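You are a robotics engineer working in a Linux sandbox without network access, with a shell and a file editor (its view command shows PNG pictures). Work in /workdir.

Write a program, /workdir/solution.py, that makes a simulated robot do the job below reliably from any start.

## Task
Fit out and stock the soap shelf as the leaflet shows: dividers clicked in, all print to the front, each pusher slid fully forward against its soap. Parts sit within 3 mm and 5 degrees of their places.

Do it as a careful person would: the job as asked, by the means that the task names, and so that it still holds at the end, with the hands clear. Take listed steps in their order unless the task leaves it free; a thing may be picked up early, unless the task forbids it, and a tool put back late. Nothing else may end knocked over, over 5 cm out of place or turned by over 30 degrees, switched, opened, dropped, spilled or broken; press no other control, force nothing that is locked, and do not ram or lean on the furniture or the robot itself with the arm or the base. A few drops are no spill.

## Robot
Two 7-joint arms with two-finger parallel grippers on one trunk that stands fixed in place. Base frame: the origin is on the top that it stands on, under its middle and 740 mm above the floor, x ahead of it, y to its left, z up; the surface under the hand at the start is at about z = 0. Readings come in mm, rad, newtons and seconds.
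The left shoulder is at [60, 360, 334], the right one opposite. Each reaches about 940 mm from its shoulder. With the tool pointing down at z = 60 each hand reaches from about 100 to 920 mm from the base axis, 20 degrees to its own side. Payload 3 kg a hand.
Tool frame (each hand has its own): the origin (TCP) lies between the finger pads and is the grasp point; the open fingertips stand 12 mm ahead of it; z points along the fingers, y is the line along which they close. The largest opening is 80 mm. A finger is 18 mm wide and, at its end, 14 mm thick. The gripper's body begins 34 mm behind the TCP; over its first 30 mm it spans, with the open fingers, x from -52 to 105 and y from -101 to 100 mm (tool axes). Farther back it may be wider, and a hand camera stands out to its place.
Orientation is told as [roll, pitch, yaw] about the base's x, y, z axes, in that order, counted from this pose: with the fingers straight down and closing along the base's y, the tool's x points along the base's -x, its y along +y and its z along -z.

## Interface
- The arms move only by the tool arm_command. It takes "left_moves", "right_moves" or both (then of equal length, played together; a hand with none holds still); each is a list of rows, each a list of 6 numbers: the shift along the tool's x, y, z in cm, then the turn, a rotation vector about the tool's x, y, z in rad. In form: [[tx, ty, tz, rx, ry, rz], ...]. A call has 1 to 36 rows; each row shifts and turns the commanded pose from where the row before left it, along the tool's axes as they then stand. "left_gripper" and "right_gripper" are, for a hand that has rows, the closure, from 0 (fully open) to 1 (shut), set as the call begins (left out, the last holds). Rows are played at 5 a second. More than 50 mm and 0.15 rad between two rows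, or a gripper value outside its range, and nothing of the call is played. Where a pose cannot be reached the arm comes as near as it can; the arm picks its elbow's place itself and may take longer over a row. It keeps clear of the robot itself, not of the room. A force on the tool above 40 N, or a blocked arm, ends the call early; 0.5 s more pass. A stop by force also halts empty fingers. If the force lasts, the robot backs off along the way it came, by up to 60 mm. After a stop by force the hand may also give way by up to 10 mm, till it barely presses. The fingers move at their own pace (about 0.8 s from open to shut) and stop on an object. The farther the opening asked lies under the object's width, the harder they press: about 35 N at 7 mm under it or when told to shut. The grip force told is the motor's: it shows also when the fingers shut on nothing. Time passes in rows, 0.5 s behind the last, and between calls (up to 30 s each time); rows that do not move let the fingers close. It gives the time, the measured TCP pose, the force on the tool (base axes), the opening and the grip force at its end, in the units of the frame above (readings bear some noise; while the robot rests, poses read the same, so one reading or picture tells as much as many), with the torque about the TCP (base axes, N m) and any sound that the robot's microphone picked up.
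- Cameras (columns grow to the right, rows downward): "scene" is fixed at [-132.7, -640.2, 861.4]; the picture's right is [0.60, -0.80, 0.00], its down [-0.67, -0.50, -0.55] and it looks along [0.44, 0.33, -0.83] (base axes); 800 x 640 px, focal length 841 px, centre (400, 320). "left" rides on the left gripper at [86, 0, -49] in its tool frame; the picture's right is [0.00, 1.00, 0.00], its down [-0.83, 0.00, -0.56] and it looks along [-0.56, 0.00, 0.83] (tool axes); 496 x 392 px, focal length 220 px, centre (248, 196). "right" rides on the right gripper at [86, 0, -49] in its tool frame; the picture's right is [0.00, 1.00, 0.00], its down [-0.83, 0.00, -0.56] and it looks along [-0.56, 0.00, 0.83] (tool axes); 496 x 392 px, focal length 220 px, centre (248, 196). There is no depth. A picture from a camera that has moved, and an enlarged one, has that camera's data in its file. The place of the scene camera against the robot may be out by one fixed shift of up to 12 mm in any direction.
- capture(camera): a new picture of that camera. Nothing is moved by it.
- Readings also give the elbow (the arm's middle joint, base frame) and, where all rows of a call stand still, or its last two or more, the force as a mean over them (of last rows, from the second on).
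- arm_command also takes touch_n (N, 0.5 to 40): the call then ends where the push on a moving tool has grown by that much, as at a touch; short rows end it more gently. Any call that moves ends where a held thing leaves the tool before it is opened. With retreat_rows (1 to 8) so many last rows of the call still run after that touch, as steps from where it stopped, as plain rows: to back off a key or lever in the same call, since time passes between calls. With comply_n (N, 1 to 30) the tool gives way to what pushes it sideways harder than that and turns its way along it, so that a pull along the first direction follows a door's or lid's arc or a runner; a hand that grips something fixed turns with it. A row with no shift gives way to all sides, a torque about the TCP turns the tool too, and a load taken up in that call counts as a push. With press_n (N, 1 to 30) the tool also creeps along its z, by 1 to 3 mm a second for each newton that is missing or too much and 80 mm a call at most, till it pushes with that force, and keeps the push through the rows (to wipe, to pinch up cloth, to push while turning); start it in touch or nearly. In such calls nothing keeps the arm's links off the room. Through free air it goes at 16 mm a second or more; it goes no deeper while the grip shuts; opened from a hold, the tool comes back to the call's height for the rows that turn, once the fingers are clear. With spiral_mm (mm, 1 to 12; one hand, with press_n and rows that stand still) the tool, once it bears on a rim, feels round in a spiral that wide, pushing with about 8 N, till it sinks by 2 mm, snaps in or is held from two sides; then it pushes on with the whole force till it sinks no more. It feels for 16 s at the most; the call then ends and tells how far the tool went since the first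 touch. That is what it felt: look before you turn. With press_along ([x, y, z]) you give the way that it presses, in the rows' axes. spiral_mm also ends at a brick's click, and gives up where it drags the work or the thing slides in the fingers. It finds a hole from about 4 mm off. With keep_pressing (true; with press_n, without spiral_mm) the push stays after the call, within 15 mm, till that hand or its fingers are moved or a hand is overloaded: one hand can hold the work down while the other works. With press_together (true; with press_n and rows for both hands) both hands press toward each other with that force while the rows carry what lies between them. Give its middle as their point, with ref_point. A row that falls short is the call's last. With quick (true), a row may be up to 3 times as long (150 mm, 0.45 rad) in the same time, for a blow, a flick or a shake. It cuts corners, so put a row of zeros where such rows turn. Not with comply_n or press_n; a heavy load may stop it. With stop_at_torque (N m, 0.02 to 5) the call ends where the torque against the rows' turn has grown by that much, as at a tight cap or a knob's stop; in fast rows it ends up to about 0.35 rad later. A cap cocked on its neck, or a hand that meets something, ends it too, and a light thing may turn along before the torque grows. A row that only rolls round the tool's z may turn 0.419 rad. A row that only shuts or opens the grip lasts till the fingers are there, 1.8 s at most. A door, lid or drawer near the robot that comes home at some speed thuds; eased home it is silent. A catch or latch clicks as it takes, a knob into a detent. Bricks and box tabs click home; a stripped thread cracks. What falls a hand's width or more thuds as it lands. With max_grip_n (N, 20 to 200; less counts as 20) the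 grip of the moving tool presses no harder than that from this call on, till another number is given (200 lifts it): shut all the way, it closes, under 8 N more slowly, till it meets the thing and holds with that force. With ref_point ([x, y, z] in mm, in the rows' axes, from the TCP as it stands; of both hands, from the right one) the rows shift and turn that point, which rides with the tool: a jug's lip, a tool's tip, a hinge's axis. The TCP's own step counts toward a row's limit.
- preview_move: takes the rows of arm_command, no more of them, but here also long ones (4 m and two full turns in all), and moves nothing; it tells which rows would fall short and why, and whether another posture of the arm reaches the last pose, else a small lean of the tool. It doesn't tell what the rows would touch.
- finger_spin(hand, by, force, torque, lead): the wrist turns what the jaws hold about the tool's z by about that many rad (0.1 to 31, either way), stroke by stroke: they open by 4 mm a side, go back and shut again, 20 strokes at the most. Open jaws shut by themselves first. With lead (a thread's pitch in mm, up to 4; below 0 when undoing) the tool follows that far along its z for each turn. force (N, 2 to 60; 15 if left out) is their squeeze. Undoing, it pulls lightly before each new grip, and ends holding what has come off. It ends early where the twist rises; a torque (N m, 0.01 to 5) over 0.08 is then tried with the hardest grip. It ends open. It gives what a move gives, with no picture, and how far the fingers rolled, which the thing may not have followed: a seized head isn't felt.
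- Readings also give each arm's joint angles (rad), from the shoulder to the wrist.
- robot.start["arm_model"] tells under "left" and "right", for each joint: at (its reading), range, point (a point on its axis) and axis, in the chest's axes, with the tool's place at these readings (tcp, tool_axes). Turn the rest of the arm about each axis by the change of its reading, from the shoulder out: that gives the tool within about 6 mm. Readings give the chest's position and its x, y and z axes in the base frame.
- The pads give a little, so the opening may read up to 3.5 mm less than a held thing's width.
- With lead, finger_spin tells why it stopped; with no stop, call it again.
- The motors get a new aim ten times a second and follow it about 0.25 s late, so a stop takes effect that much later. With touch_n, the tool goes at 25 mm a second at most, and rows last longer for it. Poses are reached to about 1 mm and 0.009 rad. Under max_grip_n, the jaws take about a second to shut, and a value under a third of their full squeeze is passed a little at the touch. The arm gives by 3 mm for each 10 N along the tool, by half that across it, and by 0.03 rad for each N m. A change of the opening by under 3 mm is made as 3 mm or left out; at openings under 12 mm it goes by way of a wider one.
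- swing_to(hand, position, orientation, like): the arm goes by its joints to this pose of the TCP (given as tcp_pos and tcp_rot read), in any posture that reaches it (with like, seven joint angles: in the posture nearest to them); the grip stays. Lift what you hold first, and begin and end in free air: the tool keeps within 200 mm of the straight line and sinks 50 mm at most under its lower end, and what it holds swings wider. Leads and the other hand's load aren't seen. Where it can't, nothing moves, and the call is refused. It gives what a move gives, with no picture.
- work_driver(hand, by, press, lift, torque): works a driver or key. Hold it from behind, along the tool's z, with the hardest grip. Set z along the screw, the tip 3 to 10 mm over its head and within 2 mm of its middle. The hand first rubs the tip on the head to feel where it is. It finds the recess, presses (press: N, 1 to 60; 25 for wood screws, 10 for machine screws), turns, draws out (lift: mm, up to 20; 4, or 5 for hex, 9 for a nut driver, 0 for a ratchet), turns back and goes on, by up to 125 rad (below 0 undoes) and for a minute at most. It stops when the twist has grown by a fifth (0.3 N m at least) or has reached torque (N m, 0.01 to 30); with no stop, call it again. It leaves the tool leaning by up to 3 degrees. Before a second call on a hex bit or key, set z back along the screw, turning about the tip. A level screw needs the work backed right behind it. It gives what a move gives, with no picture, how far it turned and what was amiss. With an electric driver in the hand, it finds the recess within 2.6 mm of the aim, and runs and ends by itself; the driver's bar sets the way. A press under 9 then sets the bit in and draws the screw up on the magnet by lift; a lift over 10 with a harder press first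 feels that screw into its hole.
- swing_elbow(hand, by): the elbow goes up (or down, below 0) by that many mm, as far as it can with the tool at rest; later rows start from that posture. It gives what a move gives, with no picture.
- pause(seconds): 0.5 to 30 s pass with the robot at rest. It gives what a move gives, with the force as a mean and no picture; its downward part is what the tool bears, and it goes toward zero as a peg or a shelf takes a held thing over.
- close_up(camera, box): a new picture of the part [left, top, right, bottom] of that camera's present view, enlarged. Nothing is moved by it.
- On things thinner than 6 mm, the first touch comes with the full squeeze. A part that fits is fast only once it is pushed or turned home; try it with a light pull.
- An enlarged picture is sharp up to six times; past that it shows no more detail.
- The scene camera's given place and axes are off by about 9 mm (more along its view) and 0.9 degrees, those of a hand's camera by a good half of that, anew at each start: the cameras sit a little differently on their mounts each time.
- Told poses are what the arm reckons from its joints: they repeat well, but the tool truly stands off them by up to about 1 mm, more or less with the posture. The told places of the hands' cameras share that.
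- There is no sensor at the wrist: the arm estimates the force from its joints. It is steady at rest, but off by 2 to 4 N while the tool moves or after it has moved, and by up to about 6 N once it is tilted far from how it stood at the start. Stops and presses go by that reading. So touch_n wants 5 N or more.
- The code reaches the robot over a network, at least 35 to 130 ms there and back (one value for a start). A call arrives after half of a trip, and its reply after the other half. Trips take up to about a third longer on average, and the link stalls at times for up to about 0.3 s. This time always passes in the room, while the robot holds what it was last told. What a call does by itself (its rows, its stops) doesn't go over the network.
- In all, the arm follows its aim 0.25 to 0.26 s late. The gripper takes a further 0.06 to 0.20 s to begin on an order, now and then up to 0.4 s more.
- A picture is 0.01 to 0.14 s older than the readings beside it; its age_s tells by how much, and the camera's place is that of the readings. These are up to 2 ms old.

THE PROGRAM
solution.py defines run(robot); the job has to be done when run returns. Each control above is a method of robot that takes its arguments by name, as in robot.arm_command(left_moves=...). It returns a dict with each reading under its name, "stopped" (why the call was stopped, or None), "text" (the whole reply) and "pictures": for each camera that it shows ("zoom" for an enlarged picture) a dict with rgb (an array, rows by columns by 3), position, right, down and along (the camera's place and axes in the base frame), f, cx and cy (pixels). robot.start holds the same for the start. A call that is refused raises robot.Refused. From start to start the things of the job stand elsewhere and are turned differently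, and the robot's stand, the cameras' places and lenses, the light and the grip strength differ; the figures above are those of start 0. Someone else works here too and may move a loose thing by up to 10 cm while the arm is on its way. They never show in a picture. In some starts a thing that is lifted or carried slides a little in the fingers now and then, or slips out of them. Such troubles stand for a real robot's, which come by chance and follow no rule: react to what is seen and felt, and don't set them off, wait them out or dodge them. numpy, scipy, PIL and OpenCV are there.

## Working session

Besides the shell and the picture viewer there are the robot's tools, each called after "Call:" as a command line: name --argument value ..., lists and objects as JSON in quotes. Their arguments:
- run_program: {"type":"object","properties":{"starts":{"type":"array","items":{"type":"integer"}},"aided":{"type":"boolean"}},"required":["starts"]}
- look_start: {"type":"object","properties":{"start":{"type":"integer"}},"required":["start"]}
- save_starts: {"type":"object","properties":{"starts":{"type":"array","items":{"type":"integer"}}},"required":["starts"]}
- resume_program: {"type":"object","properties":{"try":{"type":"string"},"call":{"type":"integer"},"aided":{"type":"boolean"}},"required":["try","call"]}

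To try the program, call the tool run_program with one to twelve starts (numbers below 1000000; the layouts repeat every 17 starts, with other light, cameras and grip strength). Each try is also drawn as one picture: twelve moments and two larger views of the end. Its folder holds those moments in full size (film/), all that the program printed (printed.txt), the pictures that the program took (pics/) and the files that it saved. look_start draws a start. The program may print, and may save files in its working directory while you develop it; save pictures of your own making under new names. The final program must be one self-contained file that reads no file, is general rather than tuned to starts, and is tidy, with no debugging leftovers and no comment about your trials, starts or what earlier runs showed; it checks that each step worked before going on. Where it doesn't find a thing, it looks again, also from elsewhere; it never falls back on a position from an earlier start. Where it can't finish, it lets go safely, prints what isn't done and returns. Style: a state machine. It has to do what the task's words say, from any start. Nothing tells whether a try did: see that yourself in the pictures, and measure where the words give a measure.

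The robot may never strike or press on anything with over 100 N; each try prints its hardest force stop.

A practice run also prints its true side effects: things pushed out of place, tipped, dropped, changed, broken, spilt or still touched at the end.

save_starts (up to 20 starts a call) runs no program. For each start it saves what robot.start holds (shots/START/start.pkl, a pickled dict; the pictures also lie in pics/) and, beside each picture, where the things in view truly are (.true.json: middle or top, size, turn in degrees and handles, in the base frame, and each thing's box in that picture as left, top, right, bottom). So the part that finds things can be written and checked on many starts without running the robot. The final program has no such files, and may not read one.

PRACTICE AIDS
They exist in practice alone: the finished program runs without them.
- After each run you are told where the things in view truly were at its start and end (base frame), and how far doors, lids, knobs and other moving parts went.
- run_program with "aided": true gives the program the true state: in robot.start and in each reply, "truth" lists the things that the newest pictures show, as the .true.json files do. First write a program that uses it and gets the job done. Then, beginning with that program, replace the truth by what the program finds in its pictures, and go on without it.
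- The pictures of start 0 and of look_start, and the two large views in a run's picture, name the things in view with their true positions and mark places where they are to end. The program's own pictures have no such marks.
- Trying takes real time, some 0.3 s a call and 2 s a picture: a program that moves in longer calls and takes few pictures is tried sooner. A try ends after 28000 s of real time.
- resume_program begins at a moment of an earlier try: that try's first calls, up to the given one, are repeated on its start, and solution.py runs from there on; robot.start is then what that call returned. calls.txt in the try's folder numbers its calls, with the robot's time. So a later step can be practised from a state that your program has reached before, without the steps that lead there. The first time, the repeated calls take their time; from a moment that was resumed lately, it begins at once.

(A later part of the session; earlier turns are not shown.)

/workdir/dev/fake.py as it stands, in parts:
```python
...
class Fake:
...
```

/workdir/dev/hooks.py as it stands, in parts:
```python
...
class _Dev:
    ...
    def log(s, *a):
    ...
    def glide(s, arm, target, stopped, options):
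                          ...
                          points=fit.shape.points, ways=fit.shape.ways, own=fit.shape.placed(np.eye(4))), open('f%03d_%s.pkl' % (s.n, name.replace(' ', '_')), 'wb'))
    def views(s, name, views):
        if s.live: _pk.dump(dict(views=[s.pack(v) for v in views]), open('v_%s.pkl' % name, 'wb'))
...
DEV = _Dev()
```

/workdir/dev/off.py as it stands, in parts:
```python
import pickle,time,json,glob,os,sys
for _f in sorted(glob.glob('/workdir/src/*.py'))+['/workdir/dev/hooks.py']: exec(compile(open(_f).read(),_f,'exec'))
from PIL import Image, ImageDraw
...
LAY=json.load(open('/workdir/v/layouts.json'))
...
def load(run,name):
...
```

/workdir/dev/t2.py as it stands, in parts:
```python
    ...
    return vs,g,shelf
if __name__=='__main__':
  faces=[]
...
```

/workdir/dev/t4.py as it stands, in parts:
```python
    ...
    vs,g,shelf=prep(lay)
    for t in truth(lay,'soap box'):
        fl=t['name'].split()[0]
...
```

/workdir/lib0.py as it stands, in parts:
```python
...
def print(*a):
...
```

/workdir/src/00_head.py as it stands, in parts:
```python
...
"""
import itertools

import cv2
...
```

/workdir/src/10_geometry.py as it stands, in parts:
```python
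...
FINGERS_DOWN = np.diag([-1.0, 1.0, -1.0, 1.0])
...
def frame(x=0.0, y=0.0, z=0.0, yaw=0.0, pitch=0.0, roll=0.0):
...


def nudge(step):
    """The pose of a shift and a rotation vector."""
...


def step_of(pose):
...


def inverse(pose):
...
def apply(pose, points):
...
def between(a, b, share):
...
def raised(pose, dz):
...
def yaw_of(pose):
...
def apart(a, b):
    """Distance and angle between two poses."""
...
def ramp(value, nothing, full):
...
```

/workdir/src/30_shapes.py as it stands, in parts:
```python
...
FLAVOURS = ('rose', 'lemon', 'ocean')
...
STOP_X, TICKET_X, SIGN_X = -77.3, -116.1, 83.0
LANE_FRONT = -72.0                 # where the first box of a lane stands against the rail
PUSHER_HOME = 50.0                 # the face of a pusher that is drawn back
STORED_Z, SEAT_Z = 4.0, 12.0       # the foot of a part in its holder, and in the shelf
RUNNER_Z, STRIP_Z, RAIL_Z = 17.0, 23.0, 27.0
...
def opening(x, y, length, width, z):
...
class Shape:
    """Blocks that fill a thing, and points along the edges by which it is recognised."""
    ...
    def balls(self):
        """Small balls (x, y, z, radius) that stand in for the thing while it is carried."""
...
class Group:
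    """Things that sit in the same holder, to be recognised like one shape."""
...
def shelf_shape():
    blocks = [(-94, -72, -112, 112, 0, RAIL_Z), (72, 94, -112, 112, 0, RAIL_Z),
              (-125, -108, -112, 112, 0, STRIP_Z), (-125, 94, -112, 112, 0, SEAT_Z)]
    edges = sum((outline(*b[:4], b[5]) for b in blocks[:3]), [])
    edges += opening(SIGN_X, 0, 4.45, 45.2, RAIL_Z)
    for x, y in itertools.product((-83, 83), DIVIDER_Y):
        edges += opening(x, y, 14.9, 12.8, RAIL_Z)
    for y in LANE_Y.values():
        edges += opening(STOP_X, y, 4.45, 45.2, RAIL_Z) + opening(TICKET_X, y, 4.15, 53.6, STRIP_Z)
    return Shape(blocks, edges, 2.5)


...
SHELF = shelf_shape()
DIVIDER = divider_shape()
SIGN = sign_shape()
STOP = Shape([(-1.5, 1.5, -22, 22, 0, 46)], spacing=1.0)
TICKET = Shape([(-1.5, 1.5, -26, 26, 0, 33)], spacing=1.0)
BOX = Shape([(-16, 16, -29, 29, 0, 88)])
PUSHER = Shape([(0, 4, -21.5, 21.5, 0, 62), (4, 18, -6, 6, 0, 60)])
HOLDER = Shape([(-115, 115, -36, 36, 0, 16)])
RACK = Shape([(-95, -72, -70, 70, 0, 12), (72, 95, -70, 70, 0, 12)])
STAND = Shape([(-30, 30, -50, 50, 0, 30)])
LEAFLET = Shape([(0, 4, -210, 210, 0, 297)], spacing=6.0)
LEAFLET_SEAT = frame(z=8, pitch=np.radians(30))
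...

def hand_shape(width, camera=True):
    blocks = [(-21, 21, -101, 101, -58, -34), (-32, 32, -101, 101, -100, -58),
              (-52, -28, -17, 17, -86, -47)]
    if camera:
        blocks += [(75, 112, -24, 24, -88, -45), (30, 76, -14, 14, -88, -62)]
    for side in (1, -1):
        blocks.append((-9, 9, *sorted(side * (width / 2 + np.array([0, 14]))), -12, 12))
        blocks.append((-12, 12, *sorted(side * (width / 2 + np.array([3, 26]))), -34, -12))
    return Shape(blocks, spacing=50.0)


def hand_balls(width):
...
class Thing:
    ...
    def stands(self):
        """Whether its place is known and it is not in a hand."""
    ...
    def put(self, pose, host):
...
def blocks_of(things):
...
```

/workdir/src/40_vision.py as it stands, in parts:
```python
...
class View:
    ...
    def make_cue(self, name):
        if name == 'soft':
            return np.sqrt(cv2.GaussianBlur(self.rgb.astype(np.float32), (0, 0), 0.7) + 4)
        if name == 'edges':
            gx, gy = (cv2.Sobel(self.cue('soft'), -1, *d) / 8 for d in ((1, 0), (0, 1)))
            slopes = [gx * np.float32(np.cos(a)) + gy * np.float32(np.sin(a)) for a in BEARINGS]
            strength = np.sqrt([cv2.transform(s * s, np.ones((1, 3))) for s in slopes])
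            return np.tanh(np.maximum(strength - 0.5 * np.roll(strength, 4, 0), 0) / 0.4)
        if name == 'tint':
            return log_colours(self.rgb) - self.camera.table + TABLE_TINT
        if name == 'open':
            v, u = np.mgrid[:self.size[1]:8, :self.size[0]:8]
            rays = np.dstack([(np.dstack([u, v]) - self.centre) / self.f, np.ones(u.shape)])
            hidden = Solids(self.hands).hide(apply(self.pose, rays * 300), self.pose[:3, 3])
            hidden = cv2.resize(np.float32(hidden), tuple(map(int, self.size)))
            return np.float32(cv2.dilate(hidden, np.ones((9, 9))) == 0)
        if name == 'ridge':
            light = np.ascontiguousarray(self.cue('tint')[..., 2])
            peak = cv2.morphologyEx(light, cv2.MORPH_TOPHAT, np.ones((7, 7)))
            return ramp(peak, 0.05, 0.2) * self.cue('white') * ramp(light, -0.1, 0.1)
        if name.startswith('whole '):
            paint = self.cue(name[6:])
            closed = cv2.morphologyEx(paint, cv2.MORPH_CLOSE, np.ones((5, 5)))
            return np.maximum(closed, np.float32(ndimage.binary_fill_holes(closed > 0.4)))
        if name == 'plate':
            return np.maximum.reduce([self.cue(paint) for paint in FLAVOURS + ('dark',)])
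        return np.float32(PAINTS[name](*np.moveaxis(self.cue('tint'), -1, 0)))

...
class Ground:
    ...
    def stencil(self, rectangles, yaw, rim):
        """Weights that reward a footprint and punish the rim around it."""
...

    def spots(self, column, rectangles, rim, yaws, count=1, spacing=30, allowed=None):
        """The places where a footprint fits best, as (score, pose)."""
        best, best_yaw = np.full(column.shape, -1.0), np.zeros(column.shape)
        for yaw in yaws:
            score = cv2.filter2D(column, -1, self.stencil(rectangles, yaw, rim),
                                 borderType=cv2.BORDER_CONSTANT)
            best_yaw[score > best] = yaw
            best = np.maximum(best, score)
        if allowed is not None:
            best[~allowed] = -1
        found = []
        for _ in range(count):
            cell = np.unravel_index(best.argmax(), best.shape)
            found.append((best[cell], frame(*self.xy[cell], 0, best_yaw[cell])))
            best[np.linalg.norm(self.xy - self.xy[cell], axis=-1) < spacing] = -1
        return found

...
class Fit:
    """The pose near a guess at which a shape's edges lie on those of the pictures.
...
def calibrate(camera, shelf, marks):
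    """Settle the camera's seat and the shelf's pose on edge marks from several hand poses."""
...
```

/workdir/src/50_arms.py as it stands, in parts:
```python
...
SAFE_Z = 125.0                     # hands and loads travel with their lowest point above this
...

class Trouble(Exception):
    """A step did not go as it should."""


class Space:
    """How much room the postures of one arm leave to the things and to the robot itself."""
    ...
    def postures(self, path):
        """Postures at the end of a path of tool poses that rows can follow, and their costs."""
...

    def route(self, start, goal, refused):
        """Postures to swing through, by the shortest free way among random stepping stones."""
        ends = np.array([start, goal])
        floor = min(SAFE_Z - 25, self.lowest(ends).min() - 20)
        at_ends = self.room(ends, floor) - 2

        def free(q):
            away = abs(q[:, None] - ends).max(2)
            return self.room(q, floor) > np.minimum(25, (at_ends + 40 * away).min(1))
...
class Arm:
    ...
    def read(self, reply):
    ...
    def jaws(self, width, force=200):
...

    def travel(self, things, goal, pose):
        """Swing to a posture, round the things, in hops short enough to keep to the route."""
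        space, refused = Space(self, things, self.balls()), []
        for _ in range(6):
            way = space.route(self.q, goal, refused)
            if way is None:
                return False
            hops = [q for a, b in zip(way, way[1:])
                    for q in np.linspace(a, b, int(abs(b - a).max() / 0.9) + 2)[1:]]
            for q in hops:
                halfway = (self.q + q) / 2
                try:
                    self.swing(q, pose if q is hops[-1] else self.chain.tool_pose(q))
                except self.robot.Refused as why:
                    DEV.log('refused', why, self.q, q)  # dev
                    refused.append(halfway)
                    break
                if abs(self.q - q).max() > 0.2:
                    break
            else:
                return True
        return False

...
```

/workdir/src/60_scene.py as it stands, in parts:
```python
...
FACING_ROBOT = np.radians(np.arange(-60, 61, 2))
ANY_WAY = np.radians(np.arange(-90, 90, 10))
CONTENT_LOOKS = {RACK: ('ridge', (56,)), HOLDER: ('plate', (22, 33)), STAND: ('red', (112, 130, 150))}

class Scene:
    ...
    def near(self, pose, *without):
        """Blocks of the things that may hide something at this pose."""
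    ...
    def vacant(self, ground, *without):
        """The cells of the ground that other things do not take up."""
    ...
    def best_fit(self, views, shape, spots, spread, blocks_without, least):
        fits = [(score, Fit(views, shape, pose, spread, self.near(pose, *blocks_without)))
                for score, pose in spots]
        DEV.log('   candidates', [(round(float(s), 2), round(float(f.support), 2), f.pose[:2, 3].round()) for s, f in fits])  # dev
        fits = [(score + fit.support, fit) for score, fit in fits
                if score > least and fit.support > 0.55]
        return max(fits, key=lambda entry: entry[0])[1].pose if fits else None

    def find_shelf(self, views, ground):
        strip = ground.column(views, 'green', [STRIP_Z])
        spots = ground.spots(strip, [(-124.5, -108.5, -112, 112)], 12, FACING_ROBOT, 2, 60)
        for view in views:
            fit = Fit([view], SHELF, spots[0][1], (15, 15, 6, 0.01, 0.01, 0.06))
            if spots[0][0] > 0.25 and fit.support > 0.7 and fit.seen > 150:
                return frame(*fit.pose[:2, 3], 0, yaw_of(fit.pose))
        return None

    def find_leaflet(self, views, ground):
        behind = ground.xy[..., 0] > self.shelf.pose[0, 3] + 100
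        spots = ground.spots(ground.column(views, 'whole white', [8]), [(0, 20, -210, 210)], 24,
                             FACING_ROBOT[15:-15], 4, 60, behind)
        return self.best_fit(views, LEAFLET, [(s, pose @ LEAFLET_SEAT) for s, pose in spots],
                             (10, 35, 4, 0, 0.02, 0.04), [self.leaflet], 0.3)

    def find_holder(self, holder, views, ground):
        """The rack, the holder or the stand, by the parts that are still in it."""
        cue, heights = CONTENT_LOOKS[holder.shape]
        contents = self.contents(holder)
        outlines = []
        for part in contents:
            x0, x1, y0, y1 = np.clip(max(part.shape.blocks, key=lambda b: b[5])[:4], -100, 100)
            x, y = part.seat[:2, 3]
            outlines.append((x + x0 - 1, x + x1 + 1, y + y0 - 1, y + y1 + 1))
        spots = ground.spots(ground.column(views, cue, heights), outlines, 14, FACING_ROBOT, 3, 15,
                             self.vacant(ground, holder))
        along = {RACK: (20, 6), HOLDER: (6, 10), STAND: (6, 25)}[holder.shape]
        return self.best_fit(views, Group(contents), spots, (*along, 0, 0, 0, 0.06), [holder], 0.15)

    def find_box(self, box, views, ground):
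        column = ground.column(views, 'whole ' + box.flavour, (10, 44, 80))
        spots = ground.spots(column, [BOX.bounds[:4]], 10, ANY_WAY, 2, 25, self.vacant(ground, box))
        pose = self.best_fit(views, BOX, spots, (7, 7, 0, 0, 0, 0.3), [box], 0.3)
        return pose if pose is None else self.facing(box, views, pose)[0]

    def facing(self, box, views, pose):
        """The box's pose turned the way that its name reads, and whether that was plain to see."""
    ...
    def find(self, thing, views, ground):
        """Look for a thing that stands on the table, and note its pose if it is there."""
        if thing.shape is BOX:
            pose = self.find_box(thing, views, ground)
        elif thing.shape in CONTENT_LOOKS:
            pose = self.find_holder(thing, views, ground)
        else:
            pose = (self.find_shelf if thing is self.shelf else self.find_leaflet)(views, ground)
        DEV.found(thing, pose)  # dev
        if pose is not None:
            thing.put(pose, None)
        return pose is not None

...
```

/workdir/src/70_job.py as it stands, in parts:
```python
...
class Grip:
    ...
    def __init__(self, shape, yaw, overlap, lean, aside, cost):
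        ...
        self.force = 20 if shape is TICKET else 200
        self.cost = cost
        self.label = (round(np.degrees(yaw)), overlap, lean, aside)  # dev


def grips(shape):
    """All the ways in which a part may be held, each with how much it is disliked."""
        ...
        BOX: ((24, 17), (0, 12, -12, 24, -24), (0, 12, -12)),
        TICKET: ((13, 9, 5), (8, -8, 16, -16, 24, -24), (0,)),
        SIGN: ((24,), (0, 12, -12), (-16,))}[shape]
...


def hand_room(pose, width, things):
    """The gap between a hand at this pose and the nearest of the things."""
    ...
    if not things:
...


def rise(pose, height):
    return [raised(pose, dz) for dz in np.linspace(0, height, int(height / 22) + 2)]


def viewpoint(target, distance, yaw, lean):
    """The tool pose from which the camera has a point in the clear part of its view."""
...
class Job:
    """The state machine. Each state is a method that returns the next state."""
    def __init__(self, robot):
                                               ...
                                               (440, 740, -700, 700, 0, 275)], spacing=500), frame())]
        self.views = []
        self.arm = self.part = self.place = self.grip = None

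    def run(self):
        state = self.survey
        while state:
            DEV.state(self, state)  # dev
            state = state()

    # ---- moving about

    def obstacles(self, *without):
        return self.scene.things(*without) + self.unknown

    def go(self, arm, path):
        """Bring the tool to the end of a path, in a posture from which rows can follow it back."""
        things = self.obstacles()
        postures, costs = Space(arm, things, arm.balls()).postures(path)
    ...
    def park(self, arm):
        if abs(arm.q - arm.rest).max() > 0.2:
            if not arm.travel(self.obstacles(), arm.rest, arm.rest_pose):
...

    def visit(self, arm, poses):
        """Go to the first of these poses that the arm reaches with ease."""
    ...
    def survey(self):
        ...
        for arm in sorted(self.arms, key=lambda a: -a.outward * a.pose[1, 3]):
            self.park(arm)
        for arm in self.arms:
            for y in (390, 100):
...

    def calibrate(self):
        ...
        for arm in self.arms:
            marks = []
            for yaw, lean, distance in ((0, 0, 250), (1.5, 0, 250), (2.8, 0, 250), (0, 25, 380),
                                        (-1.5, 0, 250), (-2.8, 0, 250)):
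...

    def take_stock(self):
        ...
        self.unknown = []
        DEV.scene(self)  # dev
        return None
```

View /workdir/v/a.png

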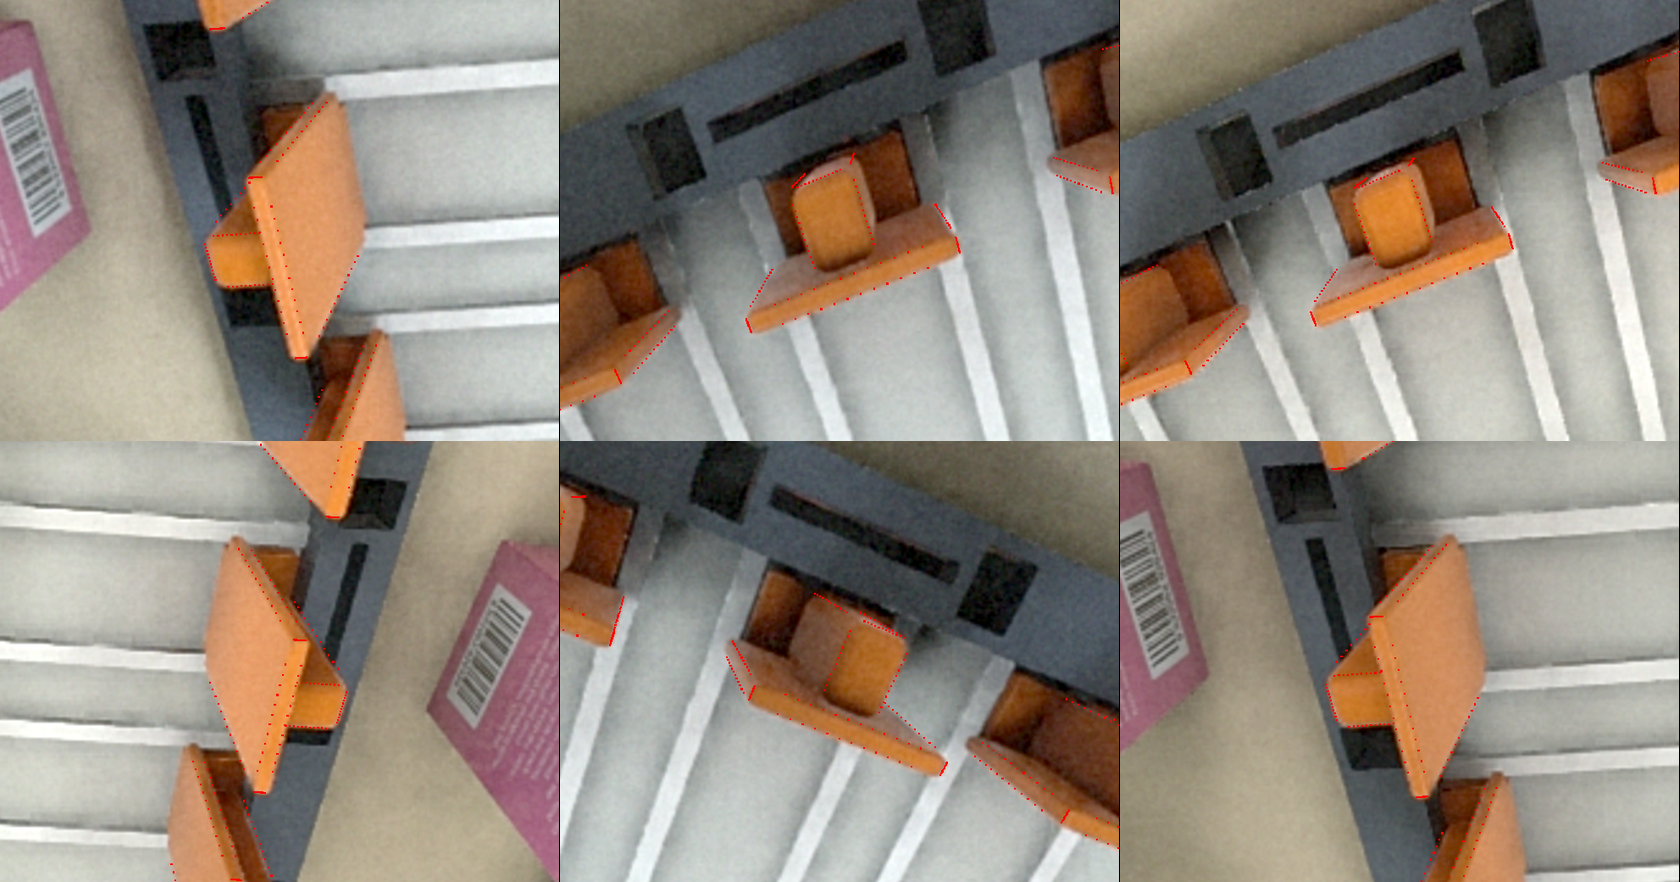

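```bash
cd /workdir; python3 - <<'E'
s=open('src/00_head.py').read()
s=s.replace("import itertools\n","import functools\nimport itertools\n")
open('src/00_head.py','w').write(s)

s=open('src/30_shapes.py').read()
s=s.replace("PUSHER = Shape([(0, 4, -21.5, 21.5, 0, 62), (4, 18, -6, 6, 0, 60)])","PUSHER = Shape([(0, 3.7, -19.8, 19.8, 0, 68.5), (3.7, 19, -5.8, 5.8, 0, 60.5)])")
s=s.replace("PUSHER_HOME = 50.0 ","PUSHER_HOME = 50.3 ")
s=s.replace("def hand_shape(width, camera=True):","@functools.lru_cache(maxsize=200)\ndef hand_shape(width, camera=True):")
s=s.replace("opening(STOP_X, y, 4.45, 45.2, RAIL_Z) + opening(TICKET_X, y, 4.15, 53.6, STRIP_Z)","opening(STOP_X, y, 4.3, 45.1, RAIL_Z) + opening(TICKET_X, y, 4.0, 53.5, STRIP_Z)")
s=s.replace("opening(x, y, 14.9, 12.8, RAIL_Z)","opening(x, y, 14.8, 12.7, RAIL_Z)")
open('src/30_shapes.py','w').write(s)

s=open('src/40_vision.py').read()
s=s.replace('''    def spots(self, column, rectangles, rim, yaws, count=1, spacing=30, allowed=None):
        """The places where a footprint fits best, as (score, pose)."""
        best, best_yaw = np.full(column.shape, -1.0), np.zeros(column.shape)
        for yaw in yaws:
            score = cv2.filter2D(column, -1, self.stencil(rectangles, yaw, rim),
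                                 borderType=cv2.BORDER_CONSTANT)
''','''    def spots(self, footprints, rim, yaws, count, spacing, allowed=None):
        """The places, as (score, pose), where footprints (column, rectangles) fit best."""
        best, best_yaw = np.full(self.xy.shape[:2], -1.0), np.zeros(self.xy.shape[:2])
        for yaw in yaws:
            score = np.mean([cv2.filter2D(column, -1, self.stencil(rectangles, yaw, rim),
                                          borderType=cv2.BORDER_CONSTANT)
                             for column, rectangles in footprints], 0)
''')
s=s.replace('''        if name == 'plate':
            return np.maximum.reduce([self.cue(paint) for paint in FLAVOURS + ('dark',)])''','''        if name == 'flavour':
            return np.maximum.reduce([self.cue(paint) for paint in FLAVOURS])''')
open('src/40_vision.py','w').write(s)

s=open('src/60_scene.py').read()
s=s.replace("""CONTENT_LOOKS = {RACK: ('ridge', (56,)), HOLDER: ('plate', (22, 33)), STAND: ('red', (112, 130, 150))}""",
"""STORED_LOOKS = {DIVIDER: ('ridge', (56,)), STOP: ('dark', (22, 34, 46)),
                TICKET: ('flavour', (22, 33)), SIGN: ('red', (112, 130, 150))}""")
a=s.index("    def find_shelf"); b=s.index("    def find_box")
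s=s[:a]+'''    def find_shelf(self, views, ground):
        strip = ground.column(views, 'green', [STRIP_Z]), [(-124.5, -108.5, -112, 112)]
        score, pose = ground.spots([strip], 12, FACING_ROBOT, 1, 60)[0]
        fits = [Fit([view], SHELF, pose, (20, 25, 9, 0.02, 0.02, 0.06),
                    blocks_of(self.pushers + self.contents(self.shelf)) if self.shelf.stands() else [])
                for view in views]
        fit = max(fits, key=lambda fit: fit.support * min(fit.seen, 400))
        DEV.log('   shelf', round(score, 2), round(fit.support, 2), fit.seen)  # dev
        if score > 0.2 and fit.support > 0.7 and fit.seen > 120:
            return frame(*fit.pose[:2, 3], 0, yaw_of(fit.pose))
        return None

    def find_leaflet(self, views, ground):
        behind = ground.xy[..., 0] > self.shelf.pose[0, 3] + 100
        foot = ground.column(views, 'whole white', [8]), [(0, 20, -210, 210)]
        spots = ground.spots([foot], 24, FACING_ROBOT[15:-15], 4, 60, behind)
        return self.best_fit(views, LEAFLET, [(s, pose @ LEAFLET_SEAT) for s, pose in spots],
                             (10, 35, 4, 0, 0.02, 0.04), [self.leaflet], 0.3)

    def find_holder(self, holder, views, ground):
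        """The rack, the holder or the stand, by the parts that are still in it."""
        contents, footprints = self.contents(holder), []
        for shape, (cue, heights) in STORED_LOOKS.items():
            top = np.add(max(shape.blocks, key=lambda block: block[5])[:4], (-1, 1, -1, 1))
            tops = [top + part.seat[:2, 3].repeat(2) for part in contents if part.shape is shape]
            if tops:
                footprints.append((ground.column(views, cue, heights), tops))
        spots = ground.spots(footprints, 14, FACING_ROBOT, 3, 15, self.vacant(ground, holder))
        along = {RACK: (20, 6), HOLDER: (6, 10), STAND: (6, 25)}[holder.shape]
        return self.best_fit(views, Group(contents), spots, (*along, 0, 0, 0, 0.06), [holder], 0.15)

'''+s[b:]
s=s.replace("spots = ground.spots(column, [BOX.bounds[:4]], 10, ANY_WAY, 2, 25, self.vacant(ground, box))","spots = ground.spots([(column, [BOX.bounds[:4]])], 10, ANY_WAY, 2, 25,\n                             self.vacant(ground, box))")
s=s.replace("elif thing.shape in CONTENT_LOOKS:","elif thing in (self.rack, self.holder, self.stand):")
s=s.replace("if score > least and fit.support > 0.55]","if score > least and fit.support > 0.5]")
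open('src/60_scene.py','w').write(s)

s=open('src/50_arms.py').read()
s=s.replace('''                if abs(self.q - q).max() > 0.2:
                    break
''','''                if self.astray(q):
                    break
''')
s=s.replace('''    def travel(self, things''','''    def astray(self, q):
        """Whether some link is far from where that posture has it."""
        here, there = self.chain.balls(np.array([self.q, q]), hand_balls(0))[0][:, 4:]
        return np.linalg.norm(here - there, axis=1).max() > 45

    def travel(self, things''')
open('src/50_arms.py','w').write(s)

s=open('src/70_job.py').read()
s=s.replace("if abs(arm.q - arm.rest).max() > 0.2:","if arm.astray(arm.rest):")
s=s.replace("TICKET: ((13, 9, 5), (8, -8, 16, -16, 24, -24), (0,)),","TICKET: ((13, 9, 4.5), (4, -4, 10, -10, 17, -17, 24, -24), (0,)),")
a=s.index("            marks = []\n"); b=s.index("            self.park(arm)\n        return self.take_stock")
s=s[:a]+'''            views = []
            for yaw, lean, distance in ((0, 0, 250), (1.5, 0, 250), (2.8, 0, 250), (0, 25, 380),
                                        (-1.5, 0, 250), (-2.8, 0, 250)):
                poses = [viewpoint(middle, distance + more, yaw * less, lean)
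                         for less in (1, 0.85) for more in (0, 50)]
                if self.visit(arm, poses):
                    views.append(arm.look(apply(shelf.pose, SHELF.corners * (1.15, 1.15, 1))))
            for spread in ((25, 25, 10, 0.02, 0.02, 0.04), (3, 3, 2, 0.005, 0.005, 0.01)):
                fits = [Fit([view], SHELF, shelf.pose, spread, blocks_of(self.scene.pushers))
                        for view in views]
                for fit in fits: DEV.fit('calibrate', fit, spread[0] < 5)  # dev
                marks = [mark for fit in fits if fit.support > 0.7 for mark in fit.marks]
                if len(marks) < 3:
                    raise Trouble(f'the {arm.side} camera got too few views of the shelf')
                shelf.seat, rest = calibrate(arm.camera, shelf.pose, marks)
            DEV.log('calibrated', arm.side, step_of(inverse(arm.camera.drawn) @ arm.camera.mount) * (1, 1, 1, 1e3, 1e3, 1e3), step_of(shelf.pose), rest)  # dev
'''+s[b:]
s=s.replace('''        DEV.scene(self)  # dev
        return None
''','''        DEV.scene(self)  # dev
        return self.next_step

    # ---- choosing what to do

    def next_step(self):
        for step in self.steps:
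            self.wanted = [place for place in step if place.part is None]
            if self.wanted:
                return self.push if self.wanted[0].shape is PUSHER else self.choose
        return self.inspect

    def choose(self):
        """Settle on a part, its place, the arm and the grip."""
        plans, kinds = [], {place.flavour: place for place in reversed(self.wanted)}
        for place, part in itertools.product(kinds.values(), self.scene.parts):
            if ((part.shape, part.flavour) == (place.shape, place.flavour)
                    and part.host is not self.scene.shelf):
                plans += self.plans(part, place)
                if any(plan.cost < 3.5 for plan in plans):
                    break
        if not plans:
            raise Trouble(f'no grip serves for the {self.wanted[0].name}')
        self.plan = min(plans, key=lambda plan: plan.cost)
        DEV.log('  plan', self.plan.part.name, self.plan.part.pose[:2, 3].round(), self.plan.place.name, self.plan.arm.side, self.plan.grip.label, 'cost %.1f' % self.plan.cost, self.plan.short, self.plan.lifts)  # dev
        return self.approach

    def plans(self, part, place):
        """The good ways of taking a part to its place."""
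        things, goal = self.obstacles(part), self.scene.shelf.pose @ place.seat
        found, best = [], np.inf
        for grip in sorted(grips(part.shape), key=lambda grip: grip.cost):
            if grip.cost + 1 > best:
                break
            take, give = part.pose @ grip.tool, goal @ grip.tool
            shorts = np.arange(0, 7.5, 0.5) if part.shape is TICKET else (0,)
            short = next((s for s in shorts
                          if hand_room(raised(give, s), grip.loose, things) > 1), None)
            room = min(hand_room(raised(take, dz), grip.wide, things) for dz in (0, 30, 60, 90))
            if short is None or room < 2:
                continue
            cost = grip.cost + short / 3 + 4 * ramp(room, 9, 2)
            for arm in self.arms if cost + 1 < best else ():
                space = Space(arm, things, arm.balls(grip.wide, part.shape, inverse(grip.tool)),
                              arm.other.rest)
                ends = [space.lift(tool, foot[2, 3]) for tool, foot in ((take, part.pose), (give, goal))]
                total = cost + sum(end[0] for end in ends) + 0.4 * (arm is not self.busy)
                if np.isfinite(total):
                    found.append(Plan(total, arm, part, place, grip, short, [end[1] for end in ends]))
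                    best = min(best, total)
        return found

    # ---- taking a part

    def approach(self):
        """Go above the part and see exactly where it stands."""
        arm, part, grip = self.plan.arm, self.plan.part, self.plan.grip
        self.busy = arm
        self.park(arm.other)
        arm.jaws(grip.wide)
        if not self.go(arm, rise(part.pose @ grip.tool, self.plan.lifts[0])):
            raise Trouble(f'there is no way to the {part.name}')
        before = part.pose
        self.locate(arm, part)
        if apart(before, part.pose)[0] > 12 or apart(before, part.pose)[1] > 0.2:
            return self.choose
        return self.grasp

    def locate(self, arm, part):
        scene, host = self.scene, part.host
        if host is not None:
            view = arm.look(apply(host.pose, host.shape.corners))
            fit = Fit([view], Group(scene.contents(host)), host.pose, (10, 10, 1, 0, 0, 0.06),
                      scene.near(host.pose, host) + blocks_of([host]))
            DEV.fit(host.name, fit)  # dev
            host.seat = frame(*fit.pose[:2, 3], 0, yaw_of(fit.pose))
        else:
            view = arm.look(apply(part.pose, BOX.corners * (2, 1.6, 1)))
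            fit = Fit([view], BOX, part.pose, (10, 10, 1, 0, 0, 0.2), scene.near(part.pose, part))
            DEV.fit(part.name, fit)  # dev
            pose, plain = scene.facing(part, [view], fit.pose)
            part.put(pose, None)

    def grasp(self):
        arm, part, grip = self.plan.arm, self.plan.part, self.plan.grip
        arm.glide(raised(part.pose @ grip.tool, grip.overlap + 14))
        view = arm.look(apply(part.pose, part.shape.corners))
        fit = Fit([view], part.shape, part.pose, play_of(part.shape, 3, 0.04),
                  self.scene.near(part.pose, part))
        DEV.fit('stored ' + part.name, fit)  # dev
        stood = frame(*fit.pose[:3, 3], yaw_of(fit.pose))
        take = stood @ grip.tool
        arm.glide(raised(take, grip.overlap + 5))
        if arm.glide(take, 5, touch_n=7):
            raise Trouble(f'the fingers met something beside the {part.name}')
        DEV.look('open ' + part.name, self, arm, part, stood)  # dev
        arm.jaws(0, grip.force)
        DEV.log('   closed', arm.width, arm.force, (arm.pose[:3, 3] - take[:3, 3]).round(1))  # dev
        if abs(arm.width - grip.width) > 2.5:
            raise Trouble(f'the fingers did not close on the {part.name}')
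        part.put(stood, arm)
        part.seat = centred(part.seat, grip)
        arm.load = part
        DEV.look('shut ' + part.name, self, arm, part, part.pose)  # dev
        arm.glide(raised(arm.pose, 30), 8)
        arm.glide(raised(take, self.plan.lifts[0]), 20)
        self.check_load(arm, arm.look(apply(part.pose, part.shape.corners)))
        return self.carry

    def check_load(self, arm, view):
        part = arm.load
        fit = Fit([view], part.shape, part.pose, play_of(part.shape, 1, 0.01, True), pivot=inverse(part.seat)[:3, 3])
        DEV.fit('held ' + part.name, fit)  # dev
        DEV.log('     width', arm.width)  # dev

    # ---- putting it into the shelf

    def carry(self):
        arm, place = self.plan.arm, self.plan.place
        give = self.scene.shelf.pose @ place.seat @ inverse(arm.load.seat)
        if not self.go(arm, rise(give, self.plan.lifts[1])):
            raise Trouble(f'there is no way to the place of the {place.name}')
        return self.insert

    def sight_shelf(self, arm, views, spread):
        """The shelf's pose as these pictures have it."""
        scene = self.scene
        hiding = scene.near(scene.shelf.pose, scene.shelf) + blocks_of(
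            scene.pushers + scene.contents(scene.shelf) + ([arm.load] if arm.load else []))
        fit = Fit(views, SHELF, scene.shelf.pose, spread, hiding)
        DEV.fit('shelf', fit)  # dev
        if fit.support > 0.6:
            scene.shelf.seat = frame(*fit.pose[:2, 3], 0, yaw_of(fit.pose))
        return fit.pose

    def insert(self):
        arm, part, place = self.plan.arm, self.plan.part, self.plan.place
        shelf = self.sight_shelf(arm, [arm.look(apply(self.scene.shelf.pose, SHELF.corners))],
                                 (8, 8, 2, 0.005, 0.005, 0.03))
        depth = place.rim - place.seat[2, 3]

        def tool_at(height):
            return shelf @ place.seat @ frame(z=height) @ inverse(part.seat)

        arm.glide(tool_at(depth + 10), 15)
        views = [arm.look(), arm.look(apply(part.pose, part.shape.corners))]
        shelf = self.sight_shelf(arm, views, (2, 2, 2, 0.005, 0.005, 0.01))
        self.check_load(arm, views[1])
        shelf = shelf @ DEV.offset(self)  # dev
        for above in (6, 3.5, 1.5):
            arm.glide(tool_at(depth + above), 3)
        aim = self.plan.short or -2
        stopped = arm.glide(tool_at(aim), 4, touch_n=7)
        left = (inverse(shelf @ place.seat) @ part.pose)[:3, 3]
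        DEV.log('   inserted', part.name, left, stopped, arm.force)  # dev
        if left[2] > depth - 3:
            raise Trouble(f'the {part.name} did not go in')
        if part.shape is DIVIDER:
            arm.glide(tool_at(-9), 2, touch_n=27)
            DEV.log('   pressed', (inverse(shelf @ place.seat) @ part.pose)[:3, 3], DEV.text)  # dev
        return self.release

    def release(self):
        arm, part, place = self.plan.arm, self.plan.part, self.plan.place
        arm.jaws(self.plan.grip.loose)
        part.seat, part.host, arm.load, place.part = place.seat, self.scene.shelf, None, part
        start = arm.pose
        arm.glide(raised(start, 30), 10)
        arm.glide(raised(start, self.plan.lifts[1] - 10))
        view = arm.look(apply(part.pose, part.shape.corners))
        self.sight_shelf(arm, [view], (3, 3, 2, 0.005, 0.005, 0.01))
        fit = Fit([view], part.shape, part.pose, (3, 3, 6, 0.04, 0.04, 0.04), self.scene.near(part.pose, part))
        DEV.fit('placed ' + part.name, fit)  # dev
        return self.next_step

    # ---- the pushers

    def push(self):
        """Slide a pusher forward with the shut fingers until its soap stands at the front."""
        scene, place = self.scene, self.wanted[0]
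        pusher = next(p for p in scene.pushers if p.flavour == place.flavour)
        options = []
        for arm, yaw in itertools.product(self.arms, (0, np.pi)):
            hold = frame(PUSHER.high[0] + 9, 0, 77 - RUNNER_Z, yaw) @ FINGERS_DOWN
            start, end = pusher.pose @ frame(5) @ hold, scene.shelf.pose @ place.seat @ hold
            path = [between(end, start, share) for share in (0, 0.33, 0.66)] + rise(start, 65)
            costs = Space(arm, self.obstacles(), arm.balls(0), arm.other.rest).postures(path)[1]
            options.append((costs.min(initial=np.inf) + 0.4 * (arm is not self.busy), arm, hold, path))
        _, arm, hold, path = min(options, key=lambda option: option[0])
        self.busy = arm
        self.park(arm.other)
        arm.jaws(0)
        if not self.go(arm, path):
            raise Trouble(f'there is no way to the {pusher.name}')
        shelf = self.sight_shelf(arm, [arm.look()], (8, 8, 2, 0.005, 0.005, 0.03))
        start = shelf @ pusher.seat @ frame(5) @ hold
        arm.glide(raised(start, 20))
        arm.glide(start, 5, touch_n=7)
        end = shelf @ place.seat @ frame(-3) @ hold
        for _ in range(6):
            stopped = arm.glide(between(arm.pose, end, 1), 4, touch_n=6)
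            DEV.log('   pushed', (inverse(shelf @ place.seat @ hold) @ arm.pose)[:3, 3], arm.force)  # dev
            if not stopped or apart(arm.pose, end)[0] < 6:
                break
        arm.glide(shelf @ frame(4) @ inverse(shelf) @ arm.pose)
        arm.glide(raised(arm.pose, 70))
        pusher.seat, place.part = place.seat, pusher
        for box in scene.contents(scene.shelf):
            if box.shape is BOX and box.flavour == place.flavour:
                box.seat = frame(LANE_FRONT + (16 if box.seat[0, 3] < -30 else 48), *box.seat[1:3, 3])
        view = arm.look()
        self.sight_shelf(arm, [view], (8, 8, 2, 0.005, 0.005, 0.03))
        fit = Fit([view], PUSHER, pusher.pose, (12, 1, 1, 0, 0, 0), scene.near(pusher.pose, pusher))
        DEV.fit('pusher', fit)  # dev
        return self.next_step

    def inspect(self):
        for arm in self.arms:
            self.park(arm)
        return None
''')
s=s.replace("        self.arm = self.part = self.place = self.grip = None\n","        self.wanted, self.plan, self.busy = [], None, None\n")
s=s.replace("        self.cost = cost\n","        self.overlap, self.cost = overlap, cost\n")
s=s.replace('''def hand_room(''','''Plan = collections.namedtuple('Plan', 'cost arm part place grip short lifts')


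def play_of(shape, shift, tilt, held=False):
    """The spread of a fit for a part that stands in its slot or is held."""
    return (shift, shift, shift if held else 1, tilt, tilt, tilt)


def centred(seat, grip):
    """A part's seat in the hand after the fingers have squared it up between them."""
    ideal = inverse(grip.tool)
    off = step_of(seat @ grip.tool) * (1, 0, 1, 0, 1, 0)
    return nudge(off) @ ideal


def hand_room(''')
open('src/70_job.py','w').write(s)

s=open('src/00_head.py').read()
s=s.replace("import functools\n","import collections\nimport functools\n")
open('src/00_head.py','w').write(s)

s=open('src/50_arms.py').read()
s=s.replace('''    def route(self, start''','''    def lift(self, tool, foot):
        """The cost of working at a tool pose, and how far to rise from it before travelling."""
        for penalty, height in ((0, SAFE_Z - foot), (3, 75 - foot)):
            costs = self.postures(rise(tool, height))[1]
            if len(costs):
                return penalty + costs.min(), height
        return np.inf, None

    def route(self, start''')
s=s.replace('''class Trouble(Exception):''','''def rise(pose, height):
    return [raised(pose, dz) for dz in np.linspace(0, height, int(height / 22) + 2)]


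class Trouble(Exception):''')
open('src/50_arms.py','w').write(s)
s=open('src/70_job.py').read()
s=s.replace('''def rise(pose, height):
    return [raised(pose, dz) for dz in np.linspace(0, height, int(height / 22) + 2)]


''','')
open('src/70_job.py','w').write(s)
s=open('dev/hooks.py').read()
s=s.replace("    def views(s, name","""    def offset(s, job): return np.eye(4)
    def look(s, name, job, arm, part, pose):
        if s.opts.get('looks'):
            s.fit(name, Fit([arm.look(apply(pose, part.shape.corners))], part.shape, pose, (2, 2, 1, .02, .02, .02), job.scene.near(pose, part), pivot=(inverse(pose) @ arm.pose)[:3, 3]))
    def views(s, name""")
open('dev/hooks.py','w').write(s)
E
cat > dev/t9.py <<'E'
from fake import *
DEV.quiet=True
def setup(lay):
    job=Job(Fake(lay)); sc=job.scene; T=LAY[str(lay)]['things']
    P=lambda t: frame(*t['centre'][:2],0,np.radians(t['yaw']+90))
    c=np.array([(350,-150),(350,-50),(350,-150),(350,-150),(300,-200),(350,150),(300,-200),(350,-150),(350,-50),(350,150),(350,50),(350,-50),(350,-150),(350,50),(350,50),(350,0),(350,150)][lay])
    sc.shelf.seat=frame(*c)
    L=[(562,-123,1.7),(544,-42,.7),(500,-202,5),(526,-276,0),(502,-177,-2.6),(506,39,0),(465,-329,-1.5),(515,-306,1.7),(548,-47,-1),(506,92,-3),(558,61,-1.5),(528,-116,0),(517,-227,-10),(492,-97,-3),(545,-41,-.6),(507,-89,-5),(544,58,2.3)][lay]
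    sc.leaflet.seat=frame(L[0],L[1],0,np.radians(L[2]))@LEAFLET_SEAT
    sc.stand.seat=P([t for t in T if 'sign' in t['name']][0])
    d=max([t for t in T if t['name']=='divider'],key=lambda t:t['centre'][1]); sc.rack.seat=P(d)@frame(y=-54)
    sc.holder.seat=P([t for t in T if t['name']=='ocean soap ticket'][0])@frame(100)
    for f in FLAVOURS:
        for b,t in zip([b for b in sc.boxes if b.flavour==f],[t for t in T if t['name']==f+' soap box']): b.seat=P(t)
    for p,f in zip([p for p in sc.parts if p.shape is TICKET],('ocean','rose','lemon')): p.flavour=f; p.name=f+' ticket'
    for a in job.arms: a.glide(raised(a.pose,400-a.pose[2,3]))
    for arm in sorted(job.arms, key=lambda a: -a.outward * a.pose[1, 3]): job.park(arm)
    job.unknown=[]
    return job
if __name__=='__main__':
  for lay in map(int,sys.argv[1:]):
    job=setup(lay); sc=job.scene; t0=time.time(); out=[]
    while True:
        st=job.next_step()
        if st==job.inspect: break
        if st==job.push:
            for pl in job.wanted:
                p=next(p for p in sc.pushers if p.flavour==pl.flavour); p.seat=pl.seat; pl.part=p
            for b in sc.boxes: b.seat=frame(LANE_FRONT + (16 if b.seat[0, 3] < -30 else 48), *b.seat[1:3, 3])
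            continue
        try: job.choose()
        except Trouble as e:
            out.append('FAIL %s'%e); pl=job.wanted[0]; p=next(p for p in sc.parts if (p.shape,p.flavour)==(pl.shape,pl.flavour) and p.host is not sc.shelf); out.append(str(p.pose[:2,3])); p.seat,p.host,pl.part=pl.seat,sc.shelf,p; continue
        P=job.plan; arm,part,grip=P.arm,P.part,P.grip; job.busy=arm; job.park(arm.other); arm.jaws(grip.wide); h0=arm.robot.hops
        ok1=job.go(arm,rise(part.pose@grip.tool,P.lifts[0])); q1=arm.q
        part.seat,part.host,arm.load=inverse(grip.tool),arm,part
        ok2=job.go(arm,rise(sc.shelf.pose@P.place.seat@grip.tool,P.lifts[1]))
        part.seat,part.host,arm.load,P.place.part=P.place.seat,sc.shelf,None,part
        if P.cost>3 or not(ok1 and ok2) or part.shape is TICKET: out.append('%s:%s%s %.1f s%.1f%s%s'%(part.name.replace(' ','')[:7],arm.side[0],grip.label,P.cost,P.short,'' if ok1 and ok2 else ' NOWAY%d%d'%(ok1,ok2),' low' if min(P.lifts)<90 else ''))
    print(lay,'%.0fs hops %d'%(time.time()-t0,arm.robot.hops),' | '.join(out),flush=True)
E
cd dev; (python3 t9.py 0 1 2 3 4 5 6 7 8 > /tmp/a.txt 2>&1 &  python3 t9.py 9 10 11 12 13 14 15 16 > /tmp/b.txt 2>&1; wait); cat /tmp/a.txt /tmp/b.txt
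```

```text
0 31s hops 127 divider:r(0, 15, 0, 0) 3.3 s0.0 | divider:r(0, 10, 12, 0) 3.2 s0.0 | frontst:r(90, 21, -12, 0) 4.8 s0.0 | rosesoa:r(90, 17, -12, 0) 5.6 s0.0 | rosetic:r(180, 4.5, 4, 0) 8.1 s3.5 | oceanti:r(180, 9, 10, 0) 12.3 s1.0 low | lemonti:r(180, 4.5, 10, 0) 10.0 s6.0
1 30s hops 97 frontst:r(90, 15, 0, 0) 3.4 s0.0 | frontst:r(90, 15, 0, 0) 3.4 s0.0 | rosesoa:r(-90, 17, -12, 0) 3.3 s0.0 | lemonso:r(90, 17, 0, 0) 4.8 s0.0 | rosetic:r(0, 9, -10, 0) 4.6 s0.0 | FAIL no grip serves for the ocean ticket | [ 249. -457.] | lemonti:r(180, 4.5, 17, 0) 11.2 s6.0
2 47s hops 125 divider:l(0, 21, -12, 0) 3.1 s0.0 | frontst:r(90, 15, 0, 0) 5.1 s0.0 | frontst:r(-90, 21, 12, 0) 5.4 s0.0 | lemonso:l(90, 24, 12, 0) 4.6 s0.0 | lemonso:r(90, 17, 0, 0) 4.7 s0.0 | rosesoa:r(90, 17, 0, -12) 5.2 s0.0 | rosetic:r(180, 9, 10, 0) 7.4 s1.0 | oceanti:r(0, 9, -10, 0) 12.0 s0.0 low | lemonti:r(180, 4.5, 17, 0) 11.2 s6.0
3 43s hops 136 frontst:r(90, 15, 0, 0) 3.1 s0.0 | frontst:r(90, 15, 12, 0) 4.0 s0.0 | frontst:r(90, 15, -12, 0) 5.8 s0.0 | oceanso:r(90, 24, 24, 0) 3.3 s0.0 | lemonso:l(90, 17, 0, 0) 3.5 s0.0 | lemonso:r(-90, 17, 0, 0) 3.5 s0.0 | oceanso:r(90, 17, 12, 0) 4.3 s0.0 | rosetic:r(180, 9, 10, 0) 7.6 s1.0 | oceanti:r(0, 9, -10, 0) 12.0 s0.0 low | lemonti:r(180, 4.5, 10, 0) 9.9 s6.0
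4 95s hops 121 divider:r(0, 10, 12, 0) 7.1 s0.0 | divider:r(0, 21, 12, 0) 6.3 s0.0 | frontst:r(90, 15, 0, 0) 5.1 s0.0 | frontst:r(90, 10, -12, 0) 12.8 s0.0 low | frontst:r(90, 21, 12, 0) 13.2 s0.0 low | lemonso:l(90, 24, -24, 0) 4.5 s0.0 | oceanso:l(90, 24, 12, -12) 6.7 s0.0 | lemonso:r(90, 17, 0, 0) 5.1 s0.0 | oceanso:r(90, 17, 24, 12) 7.4 s0.0 | rosesoa:l(-90, 17, 12, 12) 8.2 s0.0 | rosetic:r(0, 9, -10, 0) 8.4 s0.0 | FAIL no grip serves for the ocean ticket | [ 153. -560.] | FAIL no grip serves for the lemon ticket | [ 232.81 -565.58]
5 56s hops 93 oceanso:l(-90, 24, 24, 0) 3.3 s0.0 | rosesoa:l(-90, 24, 24, 0) 3.3 s0.0 | lemonso:l(90, 24, 0, 0) 5.1 s0.0 | rosesoa:r(90, 17, 0, -12) 5.8 s0.0 | lemonso:l(-90, 17, -12, -12) 9.7 s0.0 | FAIL no grip serves for the second ocean soap | [216. 405.] | rosetic:r(0, 13, -10, 0) 8.8 s0.0 | FAIL no grip serves for the ocean ticket | [ 213. -229.] | lemonti:r(0, 4.5, -10, 0) 7.1 s6.0
6 71s hops 107 divider:l(0, 10, -12, 0) 4.0 s0.0 | divider:r(0, 10, 12, 0) 7.5 s0.0 | divider:r(0, 21, 12, 0) 7.3 s0.0 | frontst:r(-90, 15, 0, 0) 5.7 s0.0 | frontst:r(-90, 10, 12, 0) 12.9 s0.0 low | frontst:r(90, 21, 12, 0) 13.3 s0.0 low | lemonso:l(-90, 24, 0, 0) 4.5 s0.0 | oceanso:l(-90, 24, 24, 12) 10.7 s0.0 low | lemonso:l(-90, 17, 24, 12) 6.4 s0.0 | FAIL no grip serves for the second ocean soap | [92. 29.] | rosetic:r(0, 9, -10, 0) 10.7 s0.0 low | FAIL no grip serves for the ocean ticket | [ 141. -613.] | FAIL no grip serves for the lemon ticket | [ 218.95 -595.  ]
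7 33s hops 125 divider:r(0, 15, 0, 0) 3.2 s0.0 | divider:r(0, 10, 12, 0) 3.2 s0.0 | frontst:r(-90, 10, 0, 0) 4.1 s0.0 | frontst:r(90, 15, 0, 0) 5.6 s0.0 | frontst:r(-90, 21, 12, 0) 6.4 s0.0 | rosesoa:l(-90, 24, 0, 0) 3.2 s0.0 | oceanso:r(90, 17, 0, 0) 4.6 s0.0 | rosesoa:r(90, 17, -12, 0) 6.3 s0.0 | rosetic:r(180, 9, 10, 0) 7.6 s1.0 | oceanti:r(0, 9, -10, 0) 17.2 s0.0 low | lemonti:r(180, 4.5, 10, 0) 10.5 s6.0
8 46s hops 89 frontst:r(90, 15, 0, 0) 3.2 s0.0 | frontst:r(90, 10, 12, 0) 3.3 s0.0 | oceanso:r(90, 17, 12, 0) 4.1 s0.0 | rosesoa:l(-90, 17, 12, 0) 5.3 s0.0 | FAIL no grip serves for the second lemon soap | [235. 368.] | rosetic:r(180, 9, 10, 0) 5.4 s1.0 | FAIL no grip serves for the ocean ticket | [ 259. -424.] | lemonti:r(180, 4.5, 17, 0) 9.3 s6.0
9 61s hops 85 frontst:r(90, 15, 0, 0) 4.0 s0.0 | rosesoa:l(-90, 24, 24, 0) 4.6 s0.0 | oceanso:l(90, 24, 24, 0) 7.5 s0.0 | rosesoa:l(-90, 17, 12, 0) 5.1 s0.0 | FAIL no grip serves for the second lemon soap | [234. 353.] | FAIL no grip serves for the second ocean soap | [601. 336.] | FAIL no grip serves for the rose ticket | [ 201.39 -253.05] | FAIL no grip serves for the ocean ticket | [ 162. -260.] | lemonti:l(0, 4.5, -4, 0) 14.5 s6.0 low
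10 23s hops 100 divider:l(180, 10, -12, 0) 3.2 s0.0 | rosesoa:r(-90, 24, -12, 0) 3.8 s0.0 | lemonso:r(-90, 17, -12, 0) 5.2 s0.0 | FAIL no grip serves for the second rose soap | [213. 384.] | rosetic:r(180, 4.5, 10, 0) 7.2 s0.0 | FAIL no grip serves for the ocean ticket | [ 217. -373.] | lemonti:l(180, 4.5, 4, 0) 5.3 s6.0
11 35s hops 111 frontst:r(90, 15, 0, 0) 3.3 s0.0 | frontst:r(90, 21, 0, 0) 5.3 s0.0 | rosesoa:r(90, 17, -12, 0) 4.7 s0.0 | lemonso:l(-90, 17, 24, 12) 7.8 s0.0 | oceanso:r(90, 17, -24, -12) 9.1 s0.0 | rosetic:r(0, 9, -10, 0) 5.1 s0.0 | oceanti:r(0, 9, -10, 0) 13.2 s0.0 low | lemonti:r(180, 4.5, 10, 0) 8.6 s6.0
12 62s hops 124 FAIL no grip serves for the divider | [ 269.55 -423.64] | frontst:r(90, 15, 0, 0) 3.3 s0.0 | frontst:r(90, 21, 0, 0) 3.1 s0.0 | frontst:r(90, 21, -12, 0) 5.5 s0.0 | lemonso:l(90, 24, -12, 0) 3.7 s0.0 | oceanso:r(90, 17, -12, 0) 5.5 s0.0 | lemonso:r(90, 17, -24, -12) 9.5 s0.0 | rosetic:r(180, 9, 10, 0) 7.1 s1.0 | oceanti:r(0, 9, -10, 0) 12.4 s0.0 low | lemonti:r(0, 4.5, -24, 0) 11.7 s6.0
13 27s hops 101 FAIL no grip serves for the front stop | [ 442.96 -326.27] | oceanso:r(-90, 24, -24, -12) 3.5 s0.0 | rosesoa:r(-90, 24, 24, 12) 6.6 s0.0 | lemonso:r(-90, 17, -24, -12) 6.5 s0.0 | FAIL no grip serves for the second rose soap | [ 56. 208.] | rosetic:l(180, 4.5, 4, 0) 6.5 s3.5 | FAIL no grip serves for the ocean ticket | [ 246. -361.] | lemonti:l(180, 4.5, 4, 0) 4.7 s6.0
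14 22s hops 95 FAIL no grip serves for the divider | [ 288.11 -226.67] | FAIL no grip serves for the divider | [ 293.74 -191.11] | frontst:l(-90, 10, 0, 0) 3.5 s0.0 | oceanso:l(90, 17, -12, 0) 3.3 s0.0 | rosesoa:l(90, 17, 12, -12) 14.0 s0.0 low | FAIL no grip serves for the second lemon soap | [286. 299.] | oceanti:l(180, 4.5, 4, 0) 5.4 s3.5 | rosetic:l(180, 4.5, 4, 0) 5.8 s3.5 | lemonti:l(180, 4.5, 4, 0) 4.7 s6.0
15 22s hops 110 frontst:l(-90, 21, 0, 0) 3.2 s0.0 | oceanso:r(90, 24, 24, 12) 3.3 s0.0 | rosesoa:l(-90, 24, 0, 0) 3.4 s0.0 | lemonso:l(90, 17, 0, 0) 5.2 s0.0 | rosesoa:l(-90, 17, 24, 12) 8.2 s0.0 | rosetic:l(180, 4.5, 4, 0) 4.6 s3.5 | FAIL no grip serves for the ocean ticket | [ 250. -334.] | lemonti:l(0, 4.5, -4, 0) 4.0 s6.0
16 51s hops 100 divider:r(180, 15, 0, 0) 3.1 s0.0 | lemonso:r(-90, 24, -24, -12) 5.9 s0.0 | rosesoa:l(-90, 17, 24, 12) 5.4 s0.0 | lemonso:r(90, 17, -24, -12) 9.1 s0.0 | rosetic:r(0, 9, -10, 0) 7.2 s0.0 | oceanti:l(180, 4.5, 4, 0) 7.8 s3.5 | lemonti:l(180, 4.5, 10, 0) 7.3 s6.0
```

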